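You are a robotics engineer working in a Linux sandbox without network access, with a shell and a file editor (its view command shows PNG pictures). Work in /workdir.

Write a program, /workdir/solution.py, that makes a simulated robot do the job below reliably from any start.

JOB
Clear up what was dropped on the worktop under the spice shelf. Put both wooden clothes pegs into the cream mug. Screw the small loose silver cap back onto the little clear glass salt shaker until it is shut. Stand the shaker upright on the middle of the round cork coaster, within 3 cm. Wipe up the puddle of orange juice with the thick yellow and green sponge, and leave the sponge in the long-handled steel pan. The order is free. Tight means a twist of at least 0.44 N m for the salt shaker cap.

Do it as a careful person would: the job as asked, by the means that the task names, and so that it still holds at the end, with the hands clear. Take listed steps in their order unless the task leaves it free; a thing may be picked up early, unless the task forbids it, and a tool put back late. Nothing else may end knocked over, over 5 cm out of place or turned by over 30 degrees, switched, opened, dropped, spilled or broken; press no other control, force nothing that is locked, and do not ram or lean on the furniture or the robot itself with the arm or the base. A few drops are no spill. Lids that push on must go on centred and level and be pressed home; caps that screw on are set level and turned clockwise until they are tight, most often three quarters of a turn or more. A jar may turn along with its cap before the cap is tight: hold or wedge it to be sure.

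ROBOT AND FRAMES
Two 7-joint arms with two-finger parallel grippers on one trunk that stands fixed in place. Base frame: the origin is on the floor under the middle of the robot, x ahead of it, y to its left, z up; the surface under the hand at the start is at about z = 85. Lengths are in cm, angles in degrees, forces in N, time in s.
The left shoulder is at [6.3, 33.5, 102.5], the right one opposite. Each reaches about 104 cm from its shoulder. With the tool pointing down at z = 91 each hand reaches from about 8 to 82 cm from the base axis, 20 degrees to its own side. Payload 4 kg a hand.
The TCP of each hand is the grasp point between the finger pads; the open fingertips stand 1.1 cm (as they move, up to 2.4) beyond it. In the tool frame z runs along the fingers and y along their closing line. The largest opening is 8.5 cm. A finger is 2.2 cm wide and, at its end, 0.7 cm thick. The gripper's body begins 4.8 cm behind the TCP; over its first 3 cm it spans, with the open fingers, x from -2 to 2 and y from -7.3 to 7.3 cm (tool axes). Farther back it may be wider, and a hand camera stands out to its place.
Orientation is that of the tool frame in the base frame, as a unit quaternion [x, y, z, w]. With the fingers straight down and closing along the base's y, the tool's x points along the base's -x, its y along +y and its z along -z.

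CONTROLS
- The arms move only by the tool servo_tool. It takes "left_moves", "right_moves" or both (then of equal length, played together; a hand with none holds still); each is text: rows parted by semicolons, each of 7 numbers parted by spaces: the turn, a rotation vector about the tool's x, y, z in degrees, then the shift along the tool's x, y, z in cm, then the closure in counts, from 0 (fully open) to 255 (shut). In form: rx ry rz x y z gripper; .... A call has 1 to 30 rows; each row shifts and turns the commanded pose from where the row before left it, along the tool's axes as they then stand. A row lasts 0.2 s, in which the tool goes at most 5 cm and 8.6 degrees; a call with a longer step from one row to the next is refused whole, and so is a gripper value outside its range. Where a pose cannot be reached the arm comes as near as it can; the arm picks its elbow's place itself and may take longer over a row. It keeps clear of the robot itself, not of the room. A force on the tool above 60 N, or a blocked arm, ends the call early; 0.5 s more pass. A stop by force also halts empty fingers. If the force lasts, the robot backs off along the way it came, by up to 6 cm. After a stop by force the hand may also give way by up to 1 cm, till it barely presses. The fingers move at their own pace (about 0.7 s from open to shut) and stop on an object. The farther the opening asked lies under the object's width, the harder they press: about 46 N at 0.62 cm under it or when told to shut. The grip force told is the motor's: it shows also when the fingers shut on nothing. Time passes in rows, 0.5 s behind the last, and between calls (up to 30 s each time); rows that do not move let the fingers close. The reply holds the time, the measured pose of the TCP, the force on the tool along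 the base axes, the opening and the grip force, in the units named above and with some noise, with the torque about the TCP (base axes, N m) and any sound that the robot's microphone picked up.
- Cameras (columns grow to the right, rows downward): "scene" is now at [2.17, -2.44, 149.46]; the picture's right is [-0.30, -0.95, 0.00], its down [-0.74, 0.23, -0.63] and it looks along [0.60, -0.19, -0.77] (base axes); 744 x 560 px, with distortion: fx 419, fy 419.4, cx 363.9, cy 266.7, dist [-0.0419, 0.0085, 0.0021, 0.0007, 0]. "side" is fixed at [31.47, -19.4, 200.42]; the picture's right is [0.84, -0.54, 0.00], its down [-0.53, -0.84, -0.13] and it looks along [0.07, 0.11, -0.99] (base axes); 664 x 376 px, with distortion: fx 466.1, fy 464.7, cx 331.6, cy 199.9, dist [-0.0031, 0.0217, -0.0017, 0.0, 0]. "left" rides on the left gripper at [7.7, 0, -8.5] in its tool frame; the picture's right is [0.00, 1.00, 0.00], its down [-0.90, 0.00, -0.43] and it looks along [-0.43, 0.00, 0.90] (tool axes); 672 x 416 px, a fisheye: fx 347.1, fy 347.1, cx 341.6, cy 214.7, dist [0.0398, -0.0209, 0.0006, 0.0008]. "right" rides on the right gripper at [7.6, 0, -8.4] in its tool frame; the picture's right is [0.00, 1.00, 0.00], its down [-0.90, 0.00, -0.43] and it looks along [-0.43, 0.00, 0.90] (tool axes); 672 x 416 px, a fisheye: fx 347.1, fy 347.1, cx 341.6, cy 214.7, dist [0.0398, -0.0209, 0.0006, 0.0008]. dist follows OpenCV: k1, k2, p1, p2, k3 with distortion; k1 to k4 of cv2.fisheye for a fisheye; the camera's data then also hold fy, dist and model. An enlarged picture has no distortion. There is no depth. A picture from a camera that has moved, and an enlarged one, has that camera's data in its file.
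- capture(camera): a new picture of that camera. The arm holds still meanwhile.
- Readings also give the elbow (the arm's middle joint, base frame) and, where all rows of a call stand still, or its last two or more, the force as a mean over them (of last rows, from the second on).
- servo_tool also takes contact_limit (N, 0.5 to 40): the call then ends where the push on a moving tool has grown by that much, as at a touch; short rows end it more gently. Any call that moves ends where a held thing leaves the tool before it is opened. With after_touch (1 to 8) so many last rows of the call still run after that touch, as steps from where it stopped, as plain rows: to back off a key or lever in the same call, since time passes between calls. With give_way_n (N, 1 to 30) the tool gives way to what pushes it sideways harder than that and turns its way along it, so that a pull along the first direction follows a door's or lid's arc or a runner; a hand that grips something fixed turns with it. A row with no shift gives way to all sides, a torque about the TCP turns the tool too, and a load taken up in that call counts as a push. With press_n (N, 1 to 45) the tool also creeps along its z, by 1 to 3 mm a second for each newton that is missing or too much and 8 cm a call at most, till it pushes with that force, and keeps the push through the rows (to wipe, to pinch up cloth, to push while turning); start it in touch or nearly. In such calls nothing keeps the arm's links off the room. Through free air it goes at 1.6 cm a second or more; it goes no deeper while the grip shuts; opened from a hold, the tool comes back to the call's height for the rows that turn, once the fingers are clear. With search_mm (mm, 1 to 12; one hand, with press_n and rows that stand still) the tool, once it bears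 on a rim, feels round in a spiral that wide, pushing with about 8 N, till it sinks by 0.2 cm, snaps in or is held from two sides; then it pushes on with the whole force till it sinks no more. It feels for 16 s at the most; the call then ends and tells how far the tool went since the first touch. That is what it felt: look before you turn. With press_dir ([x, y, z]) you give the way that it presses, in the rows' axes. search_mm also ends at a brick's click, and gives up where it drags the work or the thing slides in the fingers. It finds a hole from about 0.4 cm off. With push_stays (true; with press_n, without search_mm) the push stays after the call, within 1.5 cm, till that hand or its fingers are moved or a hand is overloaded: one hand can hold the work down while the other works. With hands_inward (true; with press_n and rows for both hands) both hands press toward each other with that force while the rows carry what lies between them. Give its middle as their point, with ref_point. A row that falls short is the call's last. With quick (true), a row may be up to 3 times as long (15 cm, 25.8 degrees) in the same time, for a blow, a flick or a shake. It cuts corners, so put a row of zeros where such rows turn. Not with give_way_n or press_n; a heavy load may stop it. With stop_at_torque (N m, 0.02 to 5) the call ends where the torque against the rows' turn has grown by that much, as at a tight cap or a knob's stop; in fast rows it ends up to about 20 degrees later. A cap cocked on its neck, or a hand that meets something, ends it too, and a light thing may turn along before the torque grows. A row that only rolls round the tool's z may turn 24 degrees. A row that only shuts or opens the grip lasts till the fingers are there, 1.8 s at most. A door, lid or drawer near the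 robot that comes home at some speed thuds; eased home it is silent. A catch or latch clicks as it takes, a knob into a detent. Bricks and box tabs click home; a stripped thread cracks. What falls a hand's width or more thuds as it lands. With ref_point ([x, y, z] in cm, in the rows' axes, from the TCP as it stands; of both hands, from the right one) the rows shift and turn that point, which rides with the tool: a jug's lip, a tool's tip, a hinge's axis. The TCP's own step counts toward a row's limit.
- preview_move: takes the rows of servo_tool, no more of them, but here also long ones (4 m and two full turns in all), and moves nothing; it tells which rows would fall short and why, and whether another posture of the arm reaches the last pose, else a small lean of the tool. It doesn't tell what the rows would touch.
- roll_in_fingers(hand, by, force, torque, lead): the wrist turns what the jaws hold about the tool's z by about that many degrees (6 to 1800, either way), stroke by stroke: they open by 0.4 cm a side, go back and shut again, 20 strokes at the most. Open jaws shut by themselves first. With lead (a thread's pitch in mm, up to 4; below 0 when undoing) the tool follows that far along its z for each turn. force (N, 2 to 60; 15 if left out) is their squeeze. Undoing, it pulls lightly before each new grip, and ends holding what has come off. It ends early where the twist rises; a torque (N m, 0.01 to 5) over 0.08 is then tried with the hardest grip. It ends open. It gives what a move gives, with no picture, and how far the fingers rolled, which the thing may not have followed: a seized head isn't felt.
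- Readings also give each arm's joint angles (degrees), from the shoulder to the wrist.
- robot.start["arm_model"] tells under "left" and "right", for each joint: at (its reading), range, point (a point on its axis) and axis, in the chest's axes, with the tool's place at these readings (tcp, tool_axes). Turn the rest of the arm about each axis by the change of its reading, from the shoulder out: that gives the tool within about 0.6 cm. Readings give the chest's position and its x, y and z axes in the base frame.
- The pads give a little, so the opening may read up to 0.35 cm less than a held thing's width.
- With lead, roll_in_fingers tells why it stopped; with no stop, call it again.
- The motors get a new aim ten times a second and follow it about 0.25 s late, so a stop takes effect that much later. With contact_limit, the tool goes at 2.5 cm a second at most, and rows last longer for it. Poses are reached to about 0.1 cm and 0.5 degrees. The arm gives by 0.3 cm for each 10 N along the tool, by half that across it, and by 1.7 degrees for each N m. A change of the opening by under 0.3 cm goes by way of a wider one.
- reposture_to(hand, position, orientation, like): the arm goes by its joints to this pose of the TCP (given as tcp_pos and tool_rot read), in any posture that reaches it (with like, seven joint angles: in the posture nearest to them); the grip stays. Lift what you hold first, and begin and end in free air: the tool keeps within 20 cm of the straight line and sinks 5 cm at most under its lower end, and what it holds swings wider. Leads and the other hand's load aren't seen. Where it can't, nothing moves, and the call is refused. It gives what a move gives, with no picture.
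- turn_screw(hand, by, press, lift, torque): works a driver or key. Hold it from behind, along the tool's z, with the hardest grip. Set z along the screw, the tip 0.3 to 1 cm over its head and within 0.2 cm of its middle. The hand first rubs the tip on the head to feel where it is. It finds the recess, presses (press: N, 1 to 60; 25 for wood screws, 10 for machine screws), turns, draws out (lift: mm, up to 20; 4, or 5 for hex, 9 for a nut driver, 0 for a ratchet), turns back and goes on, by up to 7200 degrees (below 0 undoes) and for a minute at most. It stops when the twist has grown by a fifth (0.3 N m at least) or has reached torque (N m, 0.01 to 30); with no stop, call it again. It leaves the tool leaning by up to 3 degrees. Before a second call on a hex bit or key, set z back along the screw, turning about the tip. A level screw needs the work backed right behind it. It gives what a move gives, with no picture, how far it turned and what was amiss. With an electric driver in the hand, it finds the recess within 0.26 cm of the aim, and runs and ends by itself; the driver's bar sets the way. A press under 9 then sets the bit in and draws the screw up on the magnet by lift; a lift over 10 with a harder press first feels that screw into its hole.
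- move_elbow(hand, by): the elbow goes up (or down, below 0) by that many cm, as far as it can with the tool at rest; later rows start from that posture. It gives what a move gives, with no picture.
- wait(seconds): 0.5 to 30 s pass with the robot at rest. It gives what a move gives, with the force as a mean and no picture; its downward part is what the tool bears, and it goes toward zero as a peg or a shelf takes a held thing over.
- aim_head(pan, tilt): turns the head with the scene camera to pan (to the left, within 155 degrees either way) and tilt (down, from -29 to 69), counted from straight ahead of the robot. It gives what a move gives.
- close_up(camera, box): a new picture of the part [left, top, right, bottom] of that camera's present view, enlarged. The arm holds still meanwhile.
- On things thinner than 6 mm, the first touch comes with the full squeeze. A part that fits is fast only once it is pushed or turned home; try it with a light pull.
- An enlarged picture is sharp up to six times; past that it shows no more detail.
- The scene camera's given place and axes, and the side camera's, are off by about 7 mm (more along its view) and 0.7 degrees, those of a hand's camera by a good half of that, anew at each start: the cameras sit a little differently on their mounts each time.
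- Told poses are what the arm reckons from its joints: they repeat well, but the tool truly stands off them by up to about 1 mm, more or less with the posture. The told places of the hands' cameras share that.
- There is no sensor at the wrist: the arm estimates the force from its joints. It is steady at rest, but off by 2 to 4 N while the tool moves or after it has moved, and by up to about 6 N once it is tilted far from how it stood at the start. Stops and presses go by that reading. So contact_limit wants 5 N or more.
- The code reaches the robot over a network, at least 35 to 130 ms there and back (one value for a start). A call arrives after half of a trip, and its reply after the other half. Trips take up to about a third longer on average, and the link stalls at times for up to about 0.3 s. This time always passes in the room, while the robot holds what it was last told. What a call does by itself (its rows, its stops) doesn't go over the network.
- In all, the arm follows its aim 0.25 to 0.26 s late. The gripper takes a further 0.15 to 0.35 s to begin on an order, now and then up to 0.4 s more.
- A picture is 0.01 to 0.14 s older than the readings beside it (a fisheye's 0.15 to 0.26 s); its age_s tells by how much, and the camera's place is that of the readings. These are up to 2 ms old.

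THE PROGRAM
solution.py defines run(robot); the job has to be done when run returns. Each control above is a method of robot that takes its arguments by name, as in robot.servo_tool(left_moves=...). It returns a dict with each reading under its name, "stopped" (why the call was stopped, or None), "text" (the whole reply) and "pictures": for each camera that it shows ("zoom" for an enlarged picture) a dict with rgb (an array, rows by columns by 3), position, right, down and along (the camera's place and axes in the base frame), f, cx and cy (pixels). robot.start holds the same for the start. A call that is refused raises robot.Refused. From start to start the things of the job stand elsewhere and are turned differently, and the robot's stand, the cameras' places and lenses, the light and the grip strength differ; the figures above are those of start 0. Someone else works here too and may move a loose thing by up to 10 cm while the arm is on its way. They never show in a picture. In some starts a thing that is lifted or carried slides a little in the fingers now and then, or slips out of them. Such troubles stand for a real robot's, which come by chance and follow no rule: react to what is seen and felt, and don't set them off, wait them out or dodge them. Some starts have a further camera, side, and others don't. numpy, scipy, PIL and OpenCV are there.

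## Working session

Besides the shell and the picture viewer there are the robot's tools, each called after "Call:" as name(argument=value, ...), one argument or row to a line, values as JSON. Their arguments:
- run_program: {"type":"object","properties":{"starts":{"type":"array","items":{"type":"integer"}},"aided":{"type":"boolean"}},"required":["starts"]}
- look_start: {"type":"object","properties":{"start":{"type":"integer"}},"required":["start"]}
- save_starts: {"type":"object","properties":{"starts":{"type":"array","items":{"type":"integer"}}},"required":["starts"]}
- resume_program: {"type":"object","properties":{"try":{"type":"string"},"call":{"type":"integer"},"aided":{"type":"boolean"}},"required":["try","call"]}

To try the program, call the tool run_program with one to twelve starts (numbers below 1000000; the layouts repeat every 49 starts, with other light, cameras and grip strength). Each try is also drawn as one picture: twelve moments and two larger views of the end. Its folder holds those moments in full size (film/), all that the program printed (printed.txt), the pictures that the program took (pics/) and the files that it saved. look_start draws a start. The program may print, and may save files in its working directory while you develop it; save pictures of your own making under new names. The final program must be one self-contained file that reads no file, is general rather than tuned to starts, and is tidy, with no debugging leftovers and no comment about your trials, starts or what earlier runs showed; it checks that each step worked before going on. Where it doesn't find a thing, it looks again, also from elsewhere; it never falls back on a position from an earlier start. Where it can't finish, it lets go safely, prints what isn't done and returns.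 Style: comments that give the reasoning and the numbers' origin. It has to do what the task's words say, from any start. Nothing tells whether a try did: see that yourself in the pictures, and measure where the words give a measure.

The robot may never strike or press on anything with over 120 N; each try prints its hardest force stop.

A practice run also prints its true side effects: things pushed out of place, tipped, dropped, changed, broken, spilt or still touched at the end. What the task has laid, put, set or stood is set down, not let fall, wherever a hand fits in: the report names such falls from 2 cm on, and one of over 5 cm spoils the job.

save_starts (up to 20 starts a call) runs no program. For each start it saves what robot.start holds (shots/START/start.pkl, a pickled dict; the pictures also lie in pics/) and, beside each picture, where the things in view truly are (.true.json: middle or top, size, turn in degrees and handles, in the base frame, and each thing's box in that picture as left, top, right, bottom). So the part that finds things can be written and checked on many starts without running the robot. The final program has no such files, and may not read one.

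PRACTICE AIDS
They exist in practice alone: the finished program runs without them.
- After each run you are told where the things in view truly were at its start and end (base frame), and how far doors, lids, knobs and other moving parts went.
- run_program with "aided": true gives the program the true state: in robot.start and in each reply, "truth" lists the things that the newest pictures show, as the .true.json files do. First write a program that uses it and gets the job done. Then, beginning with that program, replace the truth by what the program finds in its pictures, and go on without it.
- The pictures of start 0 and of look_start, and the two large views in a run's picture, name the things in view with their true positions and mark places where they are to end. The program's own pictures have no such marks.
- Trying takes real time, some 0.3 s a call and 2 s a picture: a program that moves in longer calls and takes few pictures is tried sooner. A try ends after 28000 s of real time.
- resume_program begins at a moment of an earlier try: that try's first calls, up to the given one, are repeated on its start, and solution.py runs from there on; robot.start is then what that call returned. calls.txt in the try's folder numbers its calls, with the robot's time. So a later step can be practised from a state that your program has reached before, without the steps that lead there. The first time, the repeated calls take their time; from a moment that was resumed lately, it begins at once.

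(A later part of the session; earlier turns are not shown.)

```bash
cd /workdir && cat src/60_things.py src/65_glass.py src/70_eyes.py
```

```text
# ---------------------------------------------------------------------------
# The things and how they are recognised
#
# Sizes and colours were measured in calibrated pictures of the things.
# ---------------------------------------------------------------------------

def shape(name, height, half=(0.0, 0.0), radius=0.0, wall=0.0):
    return Solid(name, np.zeros(2), TABLE + height, half, radius, wall=wall, bottom=TABLE)


# In the order in which they are looked for: the plainest first.
SHAPES = {solid.name: solid for solid in (
    shape("carton", 20.6, (3.05, 4.5)), shape("bottle", 27.3, (2.6, 2.6), 1.4),
    shape("pad", 0.9, (7.5, 5.0)), shape("coaster", 0.6, radius=5.0),
    shape("sponge", 3.2, (4.1, 2.6), 0.4), shape("mug", 9.5, radius=3.95, wall=0.45),
    shape("pan", 7.2, radius=7.3, wall=0.7), shape("cap", 1.3, radius=1.8),
    shape("peg", 1.0, (3.6, 0.68)), shape("shaker", 7.8, radius=2.1))}
# Rims: (height over the worktop, radius, width) of the band of edges they show.
RIMS = {"mug": (9.45, 3.7, 0.18), "pan": (7.0, 7.05, 0.2), "cap": (1.3, 1.58, 0.07)}
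# Tall things are found by the lower edge of their coloured print, at these heights.
TALL = {"carton": 0.7, "bottle": 6.0}
# Handles: (distance from the axis, height) of two points on their top, and half their width.
HANDLES = {"mug": ((4.7, 7.6), (6.4, 7.4), 0.55), "pan": ((12.0, 8.1), (20.5, 9.3), 1.1)}


def kind_of(name):
    return name.split()[0]


def with_handle(solid):
    """The solids that make up a thing; a handle points along the thing's yaw."""
    if solid.name not in HANDLES:
        return [solid]
    inner, outer, radius, top = (4.7, 7.0, 0.8, 8.4) if solid.name == "mug" else (8.0, 20.5, 1.4, 9.9)
    return [solid, Solid("handle", solid.xy + heading(solid.yaw) * (inner + outer) / 2, TABLE + top,
                         ((outer - inner) / 2, 0), radius, solid.yaw)]


def colour(kind, tone):
    """How well a tone fits a material, from 0 to 1.  All of the marble's colours,
    from slate to beige, lie on the line red = yellow / 2; wood and metal lie
    on the red side of it, by a tint of 0.09 and 0.05."""
    red, yellow, light = np.moveaxis(tone, -1, 0)
    tint = red - yellow / 2
    if kind in ("sponge", "carton"):
        return ramp(red, -0.15, -0.3)
    if kind == "bottle":
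        return ramp(yellow, 0.5, 0.8) * ramp(red, 0.3, 0.22) * ramp(red, -0.1, 0.0)
    if kind == "pad":
        return ramp(tint, 0.1, 0.2) * ramp(yellow, 0.35, 0.25)
    if kind == "coaster":
        return ramp(red, 0.14, 0.22) * ramp(red, 0.44, 0.37) * ramp(yellow, 0.1, 0.2)
    if kind == "juice":
        return ramp(red, 0.3, 0.38) * ramp(yellow, 0.3, 0.4)
    if kind == "peg":
        return ramp(tint, 0.015, 0.085) * ramp(yellow, 0.0, 0.12)
    if kind == "mug":
        return ramp(yellow, 0.0, 0.08) * ramp(red, 0.24, 0.18) * ramp(red, -0.05, 0.02)
    if kind == "mug handle":
        return ramp(light, 0.0, 1.2) * ramp(tint, -0.06, -0.02)
    if kind == "pan handle":
        return ramp(light, -0.1, -0.4) * ramp(tint, 0.02, 0.06)
    return ramp(tint, 0.01, 0.04) * ramp(yellow, 0.09, 0.02)  # bare metal


def outline_score(solid, field, step, yaw, band, from_front=False):
    """How much more of a colour lies within a solid's outline than in a band round
    it.  A tall thing hides what is behind it, so only the band in front counts."""
    points = kernel_points(np.hypot(*solid.half) + solid.radius + band + step, step)
    outside = replace(solid, yaw=yaw).beside(points)
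    inside = ramp(outside, step / 2, -step / 2)
    around = (1 - inside) * ramp(outside, band + step / 2, band - step / 2)
    if from_front:
        inside, around = inside * (points[..., 0] < -1), around * (points[..., 0] < -1)
    return average(field, inside) - average(field, around)


def ring_score(edges, step, radius, width):
    """How well the edges run along a circle: about 0.7 for a true rim."""
    points = kernel_points(radius + 2 * width + step, step)
    angle = np.arctan2(points[..., 1], points[..., 0])
    ring = np.exp(-0.5 * ((np.linalg.norm(points, axis=-1) - radius) / max(width, step / 2)) ** 2)
    return 2 / np.pi * (average(edges[..., 0], ring * np.cos(2 * angle))
                        + average(edges[..., 1], ring * np.sin(2 * angle)))


def disc_mean(field, step, radius):
    return average(field, np.linalg.norm(kernel_points(radius + step, step), axis=-1) <= radius)


def search(name, views, grid, known=(), yaws=None, allowed=True, height=0.0):
    """The best place for a thing among the allowed cells of a grid, as (score, solid).
    Scores run up to about 1, and are -1 where nothing is seen.  Known things are
    no candidates.  The thing may be raised by a height."""
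    kind = kind_of(name)
    solid, best = replace(SHAPES[kind], name=name), (-1.0, None)
    taken = np.zeros(grid.xy.shape[:2], bool)
    for other in known:
        taken |= other.beside(grid.xy) < 0.3
    if kind in RIMS:
        level, radius, width = RIMS[kind]
        tone = consensus(views, grid, TABLE + level + height)
        score = ring_score(edge_field(views, grid, TABLE + level + height), grid.step, radius, width)
        score *= 0.6 + 0.8 * disc_mean(colour(kind, tone), grid.step, radius)
        if kind == "cap":  # it mirrors the ceiling, which makes it brighter than the marble
            score *= 0.4 + 0.6 * ramp(outline_score(replace(solid, radius=radius), tone[..., 2], grid.step, 0, 0.6), 0, 0.6)
        scores = [(0.0, score * ~taken)]
    else:
        field = colour(kind, consensus(views, grid, TABLE + TALL[kind] if kind in TALL else solid.top - 0.2 + height))
        field[taken] = 0
        if kind in TALL or not solid.half[0]:
            yaws = [0]
        scores = ((yaw, outline_score(solid, field, grid.step, yaw, 0.6 if kind == "peg" else 1.2, kind in TALL))
                  for yaw in (range(0, 180, 10) if yaws is None else yaws))
    for yaw, score in scores:
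        cell, value = peak(np.where(allowed & np.isfinite(score), score, -1.0))
        if value > best[0]:
            best = value, replace(solid, yaw=float(yaw)).at(grid.place(cell), TABLE + height)
    return best


def search_near(solid, views, reach, known=()):
    """Searches within a reach of where a thing is taken to be: finely and at about
    the same yaw if the reach is short, else coarsely first."""
    size, fine = np.hypot(*solid.half) + solid.radius, reach < 2
    grid = Grid.around(solid.xy, size + reach + 1.3, (0.06 if size < 4 else 0.1) if fine else 0.15)
    allowed = np.linalg.norm(grid.xy - solid.xy, axis=-1) <= reach
    yaws = solid.yaw + np.arange(-12, 13, 2) if fine else None
    score, found = search(solid.name, views, grid, known, yaws, allowed, solid.bottom - TABLE)
    if found and not fine:
        return search_near(found, views, 0.8, known)
    return score, found


def handle_bearing(solid, views):
    """(score, bearing) of the strip that stands out most in the handle's colour."""
    near, far, half = HANDLES[solid.name]
    angles, (reach, height) = np.arange(0, 360, 3), np.linspace(near, far, 8).T
    across = half * np.array([-2.4, -1.7, -0.5, 0, 0.5, 1.7, 2.4])
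    points = np.empty((len(angles), len(across), len(reach), 3))
    points[..., :2] = solid.xy + (heading(angles).T[:, None, None] * reach[:, None]
                                  + heading(angles + 90).T[:, None, None] * across[:, None, None])
    points[..., 2] = TABLE + height
    votes = []
    for view in views:
        tone, seen = view.sample(points.reshape(len(angles), -1, 3), view.tone)
        strips = np.where(seen, colour(solid.name + " handle", tone), np.nan).reshape(points.shape[:3]).mean(2)
        votes.append(strips[:, 2:5].mean(1) - np.maximum(strips[:, :2].mean(1), strips[:, 5:].mean(1)))
    score = np.nansum(votes, 0) / np.maximum(np.isfinite(votes).sum(0), 1)
    return score.max(), float(angles[np.argmax(score)])


def in_sight(view, solid, others):
    """The share of a thing's outline that neither the robot nor other things hide."""
    ring = heading(np.arange(0, 360, 30)).T
    outline = (ring * solid.radius + np.clip(2 * ring, -1, 1) * solid.half) @ [heading(solid.yaw), heading(solid.yaw + 90)]
    level = TABLE + TALL[solid.name] if solid.name in TALL else solid.top
    points = np.c_[solid.xy + outline, np.full(len(ring), level)]
    seen = view.sample(points[None])[1][0]
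    sight = view.position - points
    rays = points + np.arange(0.5, 40, 1.0)[:, None, None] * sight / np.linalg.norm(sight, axis=1, keepdims=True)
    for other in others:
        seen &= (replace(other, wall=0.0).distance(rays) > 0).all(0)
    return seen.mean()


def wet_cells(views, grid, known):
    """Where juice lies.  Single cells of its colour are grain."""
    wet = colour("juice", consensus(views, grid, TABLE)) > 0.5
    for solid in known:
        wet &= solid.beside(grid.xy) > 0.5
    return ndimage.binary_opening(wet, np.ones((2, 2)))


# ---------------------------------------------------------------------------
# Seeing the glass shaker
#
# Clear glass is all but invisible in plain pictures.  Enlarged to 25 pixels a
# centimetre or more, though, the marble's veins are soft while the glass still
# has hair-thin edges, and those are matched with the outline it should have.
# ---------------------------------------------------------------------------

# The shaker's outer radius at heights over its foot, fitted to those edges.
SHAKER_PROFILE = np.array([(0.25, 2.08), (0.9, 2.06), (1.6, 2.0), (2.5, 1.94), (3.5, 1.9), (4.5, 1.86),
                           (5.2, 1.8), (5.8, 1.68), (6.4, 1.53), (7.0, 1.49), (7.8, 1.47)])


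def fine_edges(view):
    """Like edge_field, but in the picture itself, for its finest detail only, and
    measured against the grain and the veins round about."""
    light = np.sqrt(view.rgb.mean(2) + 5)
    down, right = np.gradient(blur(light, 0.6) - blur(light, 1.5))
    energy = blur(right * right + down * down, 1.3)
    grain = np.exp(blur(np.log(energy + 1e-9), 15))
    edges = blur(np.dstack([right * right - down * down, 2 * right * down]), 1.3) / (energy + 2.5 * grain)[..., None]
    return np.where(view.free[..., None] > 0, edges, np.nan).astype(np.float32)


def outline_votes(view, edges, centres, axis, radius, taper=0.0, angle=None, side=1):
    """How well the picture's edges follow a body of revolution at one of its rings:
    where the line of sight grazes it on one side, or at an angle from its near point."""
    sight = view.position - centres
    along = sight @ axis
    inward = sight - along[..., None] * axis
    distance = np.linalg.norm(inward, axis=-1, keepdims=True) + 1e-6
    inward /= distance
    across = np.cross(axis, inward)
    if angle is None:
        cos = np.clip((radius - taper * along[..., None]) / distance, -0.95, 0.95)
        sin = side * np.sqrt(1 - cos ** 2)
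    else:
        cos, sin = heading(angle)
    normal = cos * inward + sin * across
    tangent = axis - taper * normal if angle is None else cos * across - sin * inward
    pixels = view.project(centres + radius * normal)
    run = (view.project(centres + radius * normal + 0.1 * tangent) - pixels) @ [1, 1j]
    run = (run / (np.abs(run) + 1e-9)) ** 2
    column, row = np.clip(np.rint(pixels), 0, np.array(edges.shape[1::-1]) - 1).astype(int).T
    found = edges[row, column]  # the picture's border is NaN
    return -found[..., 0] * run.real - found[..., 1] * run.imag


def shaker_parts(view, edges, feet, axis, stride):
    """Mean votes (4, n) for the shaker's two sides, foot and lip; NaN for a hidden part."""
    heights = np.arange(1.0, 7.1, 0.33)
    radii = np.interp(heights, *SHAKER_PROFILE.T)
    tapers = np.minimum(-np.gradient(radii, heights), 0.15)
    parts = [[dict(height=h, radius=r, taper=t, side=side) for h, r, t in zip(heights, radii, tapers)]
             for side in (1, -1)]
    parts.append([dict(height=0.25, radius=2.08, angle=angle) for angle in range(-75, 76, 15)])
    parts.append([dict(height=7.8, radius=1.47, angle=angle) for angle in range(110, 251, 14)])
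    means = []
    for probes in parts:
        votes = np.array([outline_votes(view, edges, feet + probe.pop("height") * axis, axis, **probe)
                          for probe in probes[stride // 2::stride]])
        seen = np.isfinite(votes).sum(0)
        means.append(np.where(seen > 0.4 * len(votes), np.nansum(votes, 0) / np.maximum(seen, 1), np.nan))
    return np.array(means)


def shaker_score(view, edges, feet, axis=UP, stride=1):
    """A geometric mean, so that a few strong edges of some other thing don't pass
    for the whole outline.  A hidden part counts as a poor one."""
    parts = np.nan_to_num(shaker_parts(view, edges, feet, axis, stride), nan=0.05)
    return np.exp(np.average(np.log(np.maximum(parts, -0.05) + 0.1), 0, (3, 3, 2, 2))) - 0.1


def shaker_near(solid, views, reach, known=()):
    """Like search_near, for the open shaker in enlarged pictures."""
    edges = [fine_edges(view) for view in views]
    best, xy = -1.0, solid.xy
    for span, step in ((reach, 0.1), (0.12, 0.03)):
        feet = Grid.around(xy, span, step).at_height(solid.bottom).reshape(-1, 3)
        for other in known:
            feet = feet[other.beside(feet) > 1.5]
        if not len(feet):
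            return -1.0, None
        # A third of the outline is enough to weed out most places.
        for stride in (3, 1):
            score = np.mean([shaker_score(*pair, feet, UP, stride) for pair in zip(views, edges)], 0)
            feet, best = feet[np.argsort(-score)[:300]], score.max()
        xy = feet[0, :2]
    return best, solid.at(xy, solid.bottom)


# ---------------------------------------------------------------------------
# Keeping track of the things
# ---------------------------------------------------------------------------

# The least score that counts as seen: about half way between the thing's own and
# the best that marble, shadows and the other things reach.
LEAST_SCORE = {"carton": 0.5, "bottle": 0.6, "pad": 0.4, "coaster": 0.4, "sponge": 0.4, "mug": 0.62,
               "pan": 0.25, "cap": 0.45, "peg": 0.26, "shaker": 0.2}
MOVED = 11.0        # someone may move a thing by 10 cm
PAN_FLOOR = TABLE + 0.6
SHUT_HEIGHT = 8.2   # of the shaker with its cap screwed home


class Eyes:
    """Takes the pictures, and knows where the room, the things and the juice are."""

    def __init__(self, motion):
        self.motion = motion
        self.mounts, self.marble, self.scene = {}, None, None
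        self.things = {}               # what stands free, by name
        self.juice = np.zeros((0, 2))  # the wet places
        self.puddle = None             # where the juice was first seen
        self.capped = False            # whether the cap sits on the shaker
        self.wary = True               # whether unknown things may stand anywhere
        self.surveys = 0
        self.first_views = [self.view_of(camera, motion.robot.start["pictures"][camera])
                            for camera in ("scene",) + HANDS]
        self.room = Room.measure(self.first_views)
        motion.solids = self.solids

    def solids(self):
        solids = self.room.solids() + [part for solid in self.things.values() for part in with_handle(solid)]
        if self.wary:  # nothing is taller than the mug, but for the groceries along the wall
            solids += [block("anything", (self.room.front, self.room.back), (-200, 200), (0, TABLE + 10.5)),
                       block("groceries", (self.room.back - 13, self.room.back), (-200, 200), (0, TABLE + 28))]
        return solids

    def thing(self, name):
        if name not in self.things:
            raise Trouble(f"the {name} has not been found")
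        return self.things[name]

    # -- pictures ----------------------------------------------------------

    def view_of(self, camera, picture):
        view = View(camera, picture, np.vstack([self.motion.body(hand) for hand in HANDS]) + [0, 0, 0, 0.4])
        if self.mounts:
            view.mount(self.mounts[camera])
            view.balance(self.room.grid(0.5), self.marble)
        return view

    def look(self, camera):
        return self.view_of(camera, self.motion.call("capture", camera=camera)["pictures"][camera])

    def zoom(self, view, point, half_width):
        """An enlarged picture round a point, from a camera that still stands as in the view."""
        size = np.array(view.rgb.shape[1::-1])
        half = size * min(half_width * view.sharpness(point) / size[0], 0.5)
        centre = np.clip(view.project(point), half, size - half)
        reply = self.motion.call("close_up", camera=view.camera, box=np.r_[centre - half, centre + half].astype(int).tolist())
        return self.view_of(view.camera, reply["pictures"]["zoom"])

    def park(self, hand):
        """Takes a hand up and aside, out of the other's way and the head's view."""
        rest = make_pose([43, 43], 112, 10) if hand == "left" else make_pose([41, max(-36, self.room.side + 18)], 113, 0)
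        self.motion.straighten(hand)
        if not self.motion.travel(hand, [rest, shifted(rest, x=-8), shifted(rest, x=-8, z=6, yaw=30)], np.arange(3) * 3):
            return False
        self.motion.straighten(hand)
        return True

    def lookouts(self):
        """Takes each hand over its half of the worktop and yields its views.  Under
        the shelf it has to lean.  Each survey looks from a little elsewhere."""
        aside = (0, 5, -4)[self.surveys % 3]
        for hand, lanes in (("right", (20, 44)), ("left", (78, 56))):
            for lane, order in zip(lanes, (1, -1)):
                for depth, lean in ((17, 0), (23, 20), (30, 40))[::order]:
                    poses = [make_pose([self.room.front + depth - back, self.room.side + lane + aside],
                                       108 + back / 2, 0, lean) for back in (0, 3, 6, 9, 12)]
                    if self.motion.travel(hand, poses, np.arange(5) * 3):
                        yield self.look(hand)
            self.park(hand)

    def look_at(self, xy):
        """A view of a place from above, by the nearer free hand that gets there."""
        for hand in HANDS if xy[1] > 0 else HANDS[::-1]:
            options = [(make_pose(xy - (3 + lean / 3) * heading(yaw), 103, yaw, lean), abs(yaw) / 60)
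                       for yaw in range(-90, 91, 30) for lean in (20, 40)]
            if self.motion.travel(hand, *map(np.array, zip(*options))):
                return self.look(hand)
        return None

    # -- looking everything over -------------------------------------------

    def survey(self):
        """Finds all things anew, with both hands empty."""
        for hand in HANDS:
            self.park(hand)
        self.wary = True
        if not self.mounts:
            sight = np.r_[self.room.front + 24, self.room.side + 45, TABLE] - self.first_views[0].position
            self.motion.call("aim_head", pan=bearing(sight), tilt=bearing([np.hypot(*sight[:2]), -sight[2]]))
        self.scene = self.look("scene")
        views = [self.zoom(self.scene, [self.room.front + depth, self.room.side + lane, TABLE + 2], 26)
                 for depth in (10, 27, 46) for lane in (22, 62)]
        views += list(self.lookouts())
        if not self.mounts:
            self.learn_cameras(views)
        shaker, self.things = self.things.get("shaker"), {}
        for name in list(SHAPES)[:-2] + ["peg 1", "peg 2"]:
            self.find(name, views)
            if name == "pan":
                self.find_juice(views)
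        if self.capped:
            self.find_shut_shaker(views)
        else:
            hint = shaker or self.things.get("cap")
            self.find_open_shaker(hint.xy if hint else np.zeros(2))
        self.wary, self.surveys = False, self.surveys + 1

    def learn_cameras(self, views):
        """The start's hand pictures are turned the other way round, which helps to
        tell a camera's shift from its turn."""
        self.mounts = calibrate(views + [self.scene] + self.first_views[1:], self.room)
        self.room = Room.measure(views)
        grid = self.room.grid(0.5)
        for view in views:
            view.balance(grid)
        self.marble = consensus(views, grid, TABLE)
        for view in views:
            view.balance(grid, self.marble)

    def lookalikes(self, name):
        """What could be mistaken for a thing.  Carton and bottle also colour
        the part of the map that lies behind them."""
        if kind_of(name) not in ("sponge", "cap", "peg", "shaker", "juice"):
            return []
        known = [replace(solid, xy=solid.xy + [10, 0], half=np.add(solid.half, [10, 1])) if solid.name in TALL else solid
                 for solid in self.things.values() if solid.name != name and (name != "sponge" or solid.name in TALL)]
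        if name == "shaker":
            return [solid for solid in known if solid.top > TABLE + 1.1]
        if kind_of(name) == "peg" and len(self.juice):
            known.append(Solid("juice", self.juice.mean(0), TABLE, tuple(np.ptp(self.juice, axis=0) / 2)))
        return known

    def find(self, name, views):
        known = self.lookalikes(name)
        score, solid = search(name, views, self.room.grid(0.2), known)
        if solid:
            score, solid = search_near(solid, views, 0.8, known)
        if score < LEAST_SCORE[kind_of(name)] or (name == "cap" and self.capped):
            return
        if name in HANDLES:
            solid.yaw = handle_bearing(solid, views)[1]
        self.things[name] = solid
        if name == "pan" and self.sponge_in_pan():
            self.things["sponge"] = self.things["sponge"].at(self.things["sponge"].xy, PAN_FLOOR)

    def sponge_in_pan(self):
        sponge, pan = self.things.get("sponge"), self.things.get("pan")
        return bool(sponge and pan and np.linalg.norm(sponge.xy - pan.xy) < 4)

    def find_juice(self, views):
        """At first the largest wet patch; after that all that is wet round it."""
        grid = self.room.grid(0.2) if self.puddle is None else Grid.around(self.puddle, 11, 0.15)
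        wet = wet_cells(views, grid, self.lookalikes("juice"))
        if self.puddle is None:
            labels, _ = ndimage.label(wet)
            sizes = np.bincount(labels.ravel(), wet.ravel()) * grid.step ** 2
            if sizes.max() > 4:
                self.puddle = grid.xy[labels == np.argmax(sizes)].mean(0)
                self.find_juice(views)
        else:
            self.juice = grid.xy[wet]

    def find_shut_shaker(self, views):
        """With its cap on, the shaker is found by the cap, on the worktop or the coaster."""
        found = []
        for foot in (TABLE, SHAPES["coaster"].top):
            raised = foot + SHUT_HEIGHT - SHAPES["cap"].top
            _, cap = search("cap", views, self.room.grid(0.2), self.lookalikes("shaker"), height=raised)
            if cap:
                found.append(self.seek(replace(SHAPES["shaker"], top=TABLE + SHUT_HEIGHT).at(cap.xy, foot), views, 0.8))
        merit, shaker = max(found, key=lambda pair: pair[0], default=(0, None))
        if merit >= 1:
            self.things["shaker"] = shaker

    def scan_for_shaker(self, view, hint, reach=200.0):
        """Candidates (score, solid) from enlarged parts of a view, the best first.
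        The parts nearest to a hint are taken first, and a clear find ends the scan."""
        spots = hint + np.array(list(itertools.product(12.0 * np.arange(-6, 7), 17.0 * np.arange(-6, 7))))
        spots = spots[(np.abs(spots - hint).max(1) < reach + 7)
                      & (block("", (self.room.front, self.room.back), (self.room.side, self.room.side + 90), (0, 1)).beside(spots) < 4)]
        found = []
        for xy in sorted(spots, key=lambda xy: np.linalg.norm(xy - hint)):
            point = np.r_[xy, TABLE + 4]
            # Enlarged six times, it takes 4 pixels a centimetre to show the glass.
            if view.sharpness(point) > (4 if view.camera == "scene" else 9) and view.sample(point[None, None])[1].all():
                found.append(shaker_near(SHAPES["shaker"].at(xy, TABLE), [self.zoom(view, point, 12)], 10.5,
                                         self.lookalikes("shaker")))
                if found[-1][0] > 0.3:
                    break
        return sorted((pair for pair in found if pair[0] > 0.12), key=lambda pair: -pair[0])

    def find_open_shaker(self, hint):
        """The head looks first, then the hands.  A hand confirms a candidate from nearby."""
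        for view in itertools.chain([self.scene], self.lookouts()):
            for _, candidate in self.scan_for_shaker(view, hint)[:3]:
                closer = self.look_at(candidate.xy)
                merit, shaker = self.seek(candidate, [closer], 2.5) if closer else (0, None)
                for hand in HANDS:
                    self.park(hand)
                if merit >= 1:
                    self.things["shaker"] = shaker
                    return

    # -- looking again -----------------------------------------------------

    def seek(self, solid, views, reach):
        """Looks for a thing near its place: (merit, solid); a merit of 1 or more is a find."""
        kind, known = kind_of(solid.name), self.lookalikes(solid.name)
        if kind == "shaker" and self.capped:
            score, cap = search_near(SHAPES["cap"].at(solid.xy, solid.top - 1.3), views, reach, known)
            return score / LEAST_SCORE["cap"], cap and solid.at(cap.xy, solid.bottom)
        if kind == "shaker" and reach > 3:
            score, found = (self.scan_for_shaker(views[0], solid.xy, reach) or [(0, None)])[0]
            return self.seek(found, views, 2.5) if score > LEAST_SCORE[kind] else (0, None)
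        if kind == "shaker":
            point = np.r_[solid.xy, solid.bottom + 4]
            zooms = [self.zoom(view, point, 12 if view.camera == "scene" else 8) for view in views]
            score, found = shaker_near(solid, zooms, reach, known)
        else:
            score, found = search_near(solid, views, reach, known)
        if found and kind in HANDLES:
            clear, angle = handle_bearing(found, views) if reach > 3 else (0, 0)
            found.yaw = angle if clear > 0.2 else solid.yaw
        return score / LEAST_SCORE[kind], found

    def showing(self, solid, views):
        """The views that show most of a thing, the sharpest first."""
        others = [other for other in self.things.values() if other.name != solid.name]
        views = [view for view in views if in_sight(view, solid, others) > 0.55
                 and (solid.name not in TALL or view.camera == "scene")]
        return sorted(views, key=lambda view: -view.sharpness(np.r_[solid.xy, solid.top]))

    def track(self, name, views, exact, anyway=False):
        """Whether a thing is still there or nearby; None if its place is hidden.
        Its place is renewed if it has moved, or if it is wanted exactly."""
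        solid = self.things[name]
        clear = self.showing(solid, views)
        for view in clear:
            merit, found = self.seek(solid, [view], 1.2)
            if merit >= 1:
                if np.linalg.norm(found.xy - solid.xy) > 1.0:  # at the search's border, so not yet the peak
                    break
                if exact and view.camera != "scene":
                    self.things[name] = found
                return True
        for view in views if clear or exact or anyway else ():
            merit, found = self.seek(solid, [view], MOVED)
            if merit >= 1.15 and self.showing(found, [view]):
                if np.linalg.norm(found.xy - solid.xy) > 1.5:
                    print(f"The {name} has moved by {np.linalg.norm(found.xy - solid.xy):.0f} cm.")
                self.things[name] = found
                return True
        return False if clear else None

    def check(self, hand=None, target=None):
        """Looks whether the things round a hand, or all, still stand where they did.
        The target must be seen; of the others only large ones can surely be missed."""
        self.scene = self.look("scene")
        views = [self.look(hand), self.scene] if hand else [self.scene]
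        for name in sorted(self.things, key=lambda name: name != target):
            if hand and self.things[name].beside(self.motion.pose(hand)) > 25:
                continue
            there = self.track(name, views, name == target)
            if (name == target and not there) or (there is False and name in ("mug", "pan", "sponge")):
                raise Trouble(f"the {name} is not where it was")
        return views

    def has_left(self, name, hand):
        """Whether a thing is seen at a new place.  The hand may hide it at the old one."""
        before = self.things[name]
        self.track(name, [self.look(hand), self.look("scene")], False, anyway=True)
        return np.linalg.norm(self.things[name].xy - before.xy) > 1.5
```

```bash
cd /workdir && cat src/80_hands.py
```

```text
# ---------------------------------------------------------------------------
# Picking up and setting down
# ---------------------------------------------------------------------------

class NoWay(Trouble):
    """No safe move was found, and nothing has been disturbed; another step may make room."""


@dataclass
class Hold:
    """A thing as it stands, and the pose in which a hand takes it."""
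    solid: Solid
    pose: np.ndarray
    width: float

    @property
    def load(self):
        spheres = self.solid.filling()
        return np.c_[(spheres[:, :3] - self.pose[:3]) @ axes_of(self.pose), spheres[:, 3]]

    def level(self, xy, bottom, turns):
        """The poses that hold the thing as it stood, but at a new place and turned."""
        turn = rotation(np.outer(turns, UP))[:, :2, :2]
        return np.c_[xy + turn @ (self.pose[:2] - self.solid.xy), np.full(len(turn), self.pose[2] + bottom - self.solid.bottom),
                     turn @ self.pose[3:5], self.pose[5] + turns]


@dataclass
class Grip:
    """How the fingers take a kind of thing; all are openings in cm."""
    approach: tuple  # on the way in: the usual one, then one for tight places
    asked: float
    held: tuple      # the readings between which the thing is in the hand
    release: float


# A peg reads 1.3, or 0.85 where its tails are pinched.  The sponge is only squashed
# to 3.9, at which it pushes back with 6 N.  The pads give by up to 0.35.
GRIPS = {"peg": Grip((3.2, 2.3), 0.0, (0.5, 1.7), 2.5), "cap": Grip((5.4, 4.7), 0.0, (3.2, 3.9), 5.0),
         "shaker": Grip((6.6, 5.4), 0.0, (3.3, 4.5), 5.6), "sponge": Grip((8.2, 7.2), 3.9, (3.5, 4.5), 8.2)}
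TURNS = np.arange(0.0, 360, 15)
GUARD = 9  # N; a push that ends a careful move.  The reading's own error is up to 6.


def options(rows):
    """Columns of arrays from rows of values."""
    return [np.array(column, float) for column in zip(*rows)]


def peg_grips(peg):
    """(pose, hover, cost) rows.  A peg taken by its end, with the fingers leaning
    along it, can be lowered upright into the mug, where the hand doesn't fit."""
    for end, lean, inward, camera, steep in itertools.product((0, 180), (45, 30, 15, 0), (0, 1.3, 2.6), (0, 180), (0, 1)):
        towards = peg.yaw + end
        # The pad's lowest corner comes just over the worktop, so far from the end that the pad covers it.
        corner = [1.1 if camera else -1.1, 0, tip_reach(1.3)]
        spot = np.r_[peg.xy - (3.7 - 0.02 * lean - inward) * heading(towards), peg.bottom + 0.15]
        pose = placed(make_pose(peg.xy, 0, towards + camera, lean, towards), corner, spot)
        hover = shifted(backed(pose, 2.0 if steep else 6.0), z=6.0 if steep else 1.5)
        yield pose, hover, (45 - lean) / 45 + inward / 2 + 0.5 * steep + camera / 180


def sponge_grips(sponge):
    """Across its width, with the pads' lowest corner 1.3 cm over its underside,
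    so that they stay off the worktop in wiping."""
    for end, lean, camera in itertools.product((0, 180), (0, 15, 30, 45), (0, 180)):
        towards = sponge.yaw + end
        corner = [1.1 if camera else -1.1, 0, tip_reach(3.9)]
        spot = np.r_[sponge.xy - (1.1 - lean / 45) * heading(towards), sponge.bottom + 1.3 - lean / 150]
        pose = placed(make_pose(sponge.xy, 0, towards + camera, lean, towards), corner, spot)
        yield pose, shifted(backed(pose, 4.0), z=3.0 + (sponge.bottom > TABLE) * 3), lean / 45 + camera / 180 * (lean > 0)


def cap_grips(cap):
    """From straight above, since the wrist is to turn the cap about its own axis."""
    for yaw in TURNS:
        pose = make_pose(cap.xy, cap.bottom + CAP_GRIP, yaw)
        yield pose, shifted(pose, z=6.5), 0.0


def shaker_grips(shaker):
    """By the body, with the middle of the pads 4.6 cm over the foot."""
    for yaw, lean in itertools.product(TURNS, (0, 20, 40, 60)):
        pose = placed(make_pose(shaker.xy, 0, yaw, lean), [0, 0, 0.8], np.r_[shaker.xy, shaker.bottom + 4.6])
        yield pose, shifted(backed(pose, 7.0), z=2.0), abs(lean - 30) / 40


CAP_GRIP = 2.55  # the TCP's height over the cap's lower edge, with the fingertips just short of that edge
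GRIP_POSES = {"peg": peg_grips, "sponge": sponge_grips, "cap": cap_grips, "shaker": shaker_grips}


def favouring(costs, plan):
    """Costs that keep to an earlier plan's option unless another is clearly better."""
    return costs - 2.0 * (np.arange(len(costs)) == (plan.option if plan else -1))


class Hands:
    """Takes and sets down things, with a look before and a check after."""

    def __init__(self, motion, eyes):
        self.motion, self.eyes = motion, eyes
        self.holds = {}

    def approach(self, plan, replan, target):
        """Goes to a plan's first pose, looks, and plans anew, until the hand waits
        at the right place: the target may be moved while the arm is on its way."""
        hand = plan.hand
        for _ in range(5):
            self.carry(hand, plan.route)
            self.eyes.check(hand, target)
            plan = replan(plan)
            if plan is None:
                raise Trouble(f"the {hand} hand finds no way to the {target} any more")
            if steps_between(self.motion.pose(hand), plan.poses[0], 1.5, 15) < 1:
                self.carry(hand, plan.poses[0])
                return plan
        raise Trouble(f"the {hand} hand does not settle at the {target}")

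    def holding(self, hand):
        hold = self.holds[hand]
        low, high = GRIPS[kind_of(hold.solid.name)].held
        return low < self.motion.opening(hand) < high and self.motion.reading[hand + "_gripper_force"] > 1.5

    def carry(self, hand, waypoints, speed=3.0, **limits):
        """A move that must get to its end, with the load still in the hand."""
        stopped = self.motion.follow(hand, waypoints, speed, **limits)
        self.keep_hold(hand)
        if stopped:
            raise Trouble(f"the {hand} hand was stopped: {stopped}")

    def keep_hold(self, hand):
        if hand in self.holds and not self.holding(hand):
            raise Trouble(f"the {self.forget(hand).solid.name} is not in the {hand} hand")

    def forget(self, hand):
        self.motion.load[hand] = NO_LOAD
        return self.holds.pop(hand)

    def feel_to(self, hand, pose, slack, limit=GUARD):
        """Goes slowly to a pose; a touch may end the move so much before it."""
        stopped = self.motion.follow(hand, pose, 0.5, contact_limit=limit)
        self.keep_hold(hand)
        if np.linalg.norm(self.motion.pose(hand)[:3] - pose[:3]) > slack:
            raise Trouble(f"the {hand} hand met something on its way in: {stopped}")

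    # -- picking up --------------------------------------------------------

    def plan_pick(self, name, onward, hands=HANDS, earlier=None):
        """The plan for the grip that is best together with what is to follow.
        onward(plan, hold) gives the cost of the rest, which is infinite if it can't be done."""
        solid, grip = self.eyes.thing(name), GRIPS[kind_of(name)]
        poses, hovers, base_costs = options(GRIP_POSES[kind_of(name)](solid))
        touching, best = (name, "worktop", "pad", "coaster"), (np.inf, None)
        for opening in grip.approach:
            legs = [Leg(hovers, opening), Leg(poses, opening, touching=touching),
                    *(Leg(shifted(poses, z=z), grip.held[1], None, touching, (name,)) for z in (0, 1.5))]
            for hand in hands:
                costs = favouring(base_costs, earlier)
                for _ in range(12):
                    plan = self.motion.plan(hand, legs, costs)
                    if plan is None or plan.cost + 2 > best[0]:
                        break
                    total = plan.cost + onward(plan, Hold(solid, plan.poses[1], grip.held[1]))
                    if total < best[0]:
                        best = total, plan
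                    costs[np.abs(poses - poses[plan.option]).max(1) < 0.01] = np.inf
                    if earlier and best[1]:
                        break
            if best[1]:
                break
        return best[1]

    def pick(self, name, onward, hands=HANDS):
        """Returns the hand that has taken the thing."""
        plan = self.plan_pick(name, onward, hands)
        if plan is None:
            raise NoWay(f"no hand has a way to take the {name}")
        hand, grip = plan.hand, GRIPS[kind_of(name)]
        self.motion.set_fingers(hand, plan.opening)
        plan = self.approach(plan, partial(self.plan_pick, name, onward, [hand]), name)
        if abs(self.motion.opening(hand) - plan.opening) > 0.3:
            self.motion.set_fingers(hand, plan.opening)
        self.feel_to(hand, plan.poses[1], 0.5)
        width = self.motion.set_fingers(hand, grip.asked)
        self.holds[hand] = Hold(self.eyes.things[name], self.motion.pose(hand), width)
        self.keep_hold(hand)
        del self.eyes.things[name]
        self.motion.load[hand] = self.holds[hand].load
        self.carry(hand, plan.poses[-1], 1.0)
        return hand

    # -- setting down ------------------------------------------------------

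    def plan_drop(self, hand, hold, ways, touching, after=None, earlier=None):
        """A plan over (pose, hover, retreat, cost) options of where to let go."""
        poses, hovers, retreats, costs = ways
        taken, release = (hold.solid.name,), GRIPS[kind_of(hold.solid.name)].release
        legs = [Leg(hovers, hold.width, hold.load, ("worktop",), taken), Leg(poses, hold.width, hold.load, touching, taken),
                Leg(poses, release, None, touching, taken), Leg(retreats, release, None, touching, taken)]
        return self.motion.plan(hand, legs, favouring(costs, earlier), after)

    def onward(self, ways, touching):
        """For pick(): the cost of setting the thing down afterwards."""
        def cost(plan, hold):
            rest = self.plan_drop(plan.hand, hold, ways(hold), touching, after=plan)
            return rest.cost if rest else np.inf
        return cost

    def drop(self, hand, ways, touching, target, slack):
        """Sets the load down by the best of ways(hold), in or on a target that is
        looked at on the way and again before the fingers open."""
        hold = self.holds[hand]

        def replan(earlier=None):
            return self.plan_drop(hand, hold, ways(hold), touching, earlier=earlier)

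        for _ in range(3):
            plan = replan()
            if plan is None:
                raise Trouble(f"there is no way to set the {hold.solid.name} down")
            plan = self.approach(plan, replan, target)
            self.feel_to(hand, plan.poses[1], slack)
            if target is None or not self.eyes.has_left(target, hand):
                self.let_go(hand)
                self.carry(hand, plan.poses[-1], 2.0)
                return plan
            self.carry(hand, plan.poses[0], 2.0)
        raise Trouble(f"the {target} does not stay in its place")

    def let_go(self, hand):
        self.motion.set_fingers(hand, GRIPS[kind_of(self.forget(hand).solid.name)].release)

    @staticmethod
    def standing(xy, bottom, hold):
        """Ways to stand a thing at a place, as it stood before."""
        poses = hold.level(xy, bottom, TURNS)
        return poses, shifted(poses, z=1.6), shifted(backed(poses, 6.0), z=2.0), np.zeros(len(poses))

    def stand(self, hand, xy, bottom, target=None):
        solid = self.holds[hand].solid
        self.drop(hand, partial(self.standing, xy, bottom), ("worktop", "coaster"), target, 1.2)
        self.eyes.things[solid.name] = solid.at(xy, bottom)
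```

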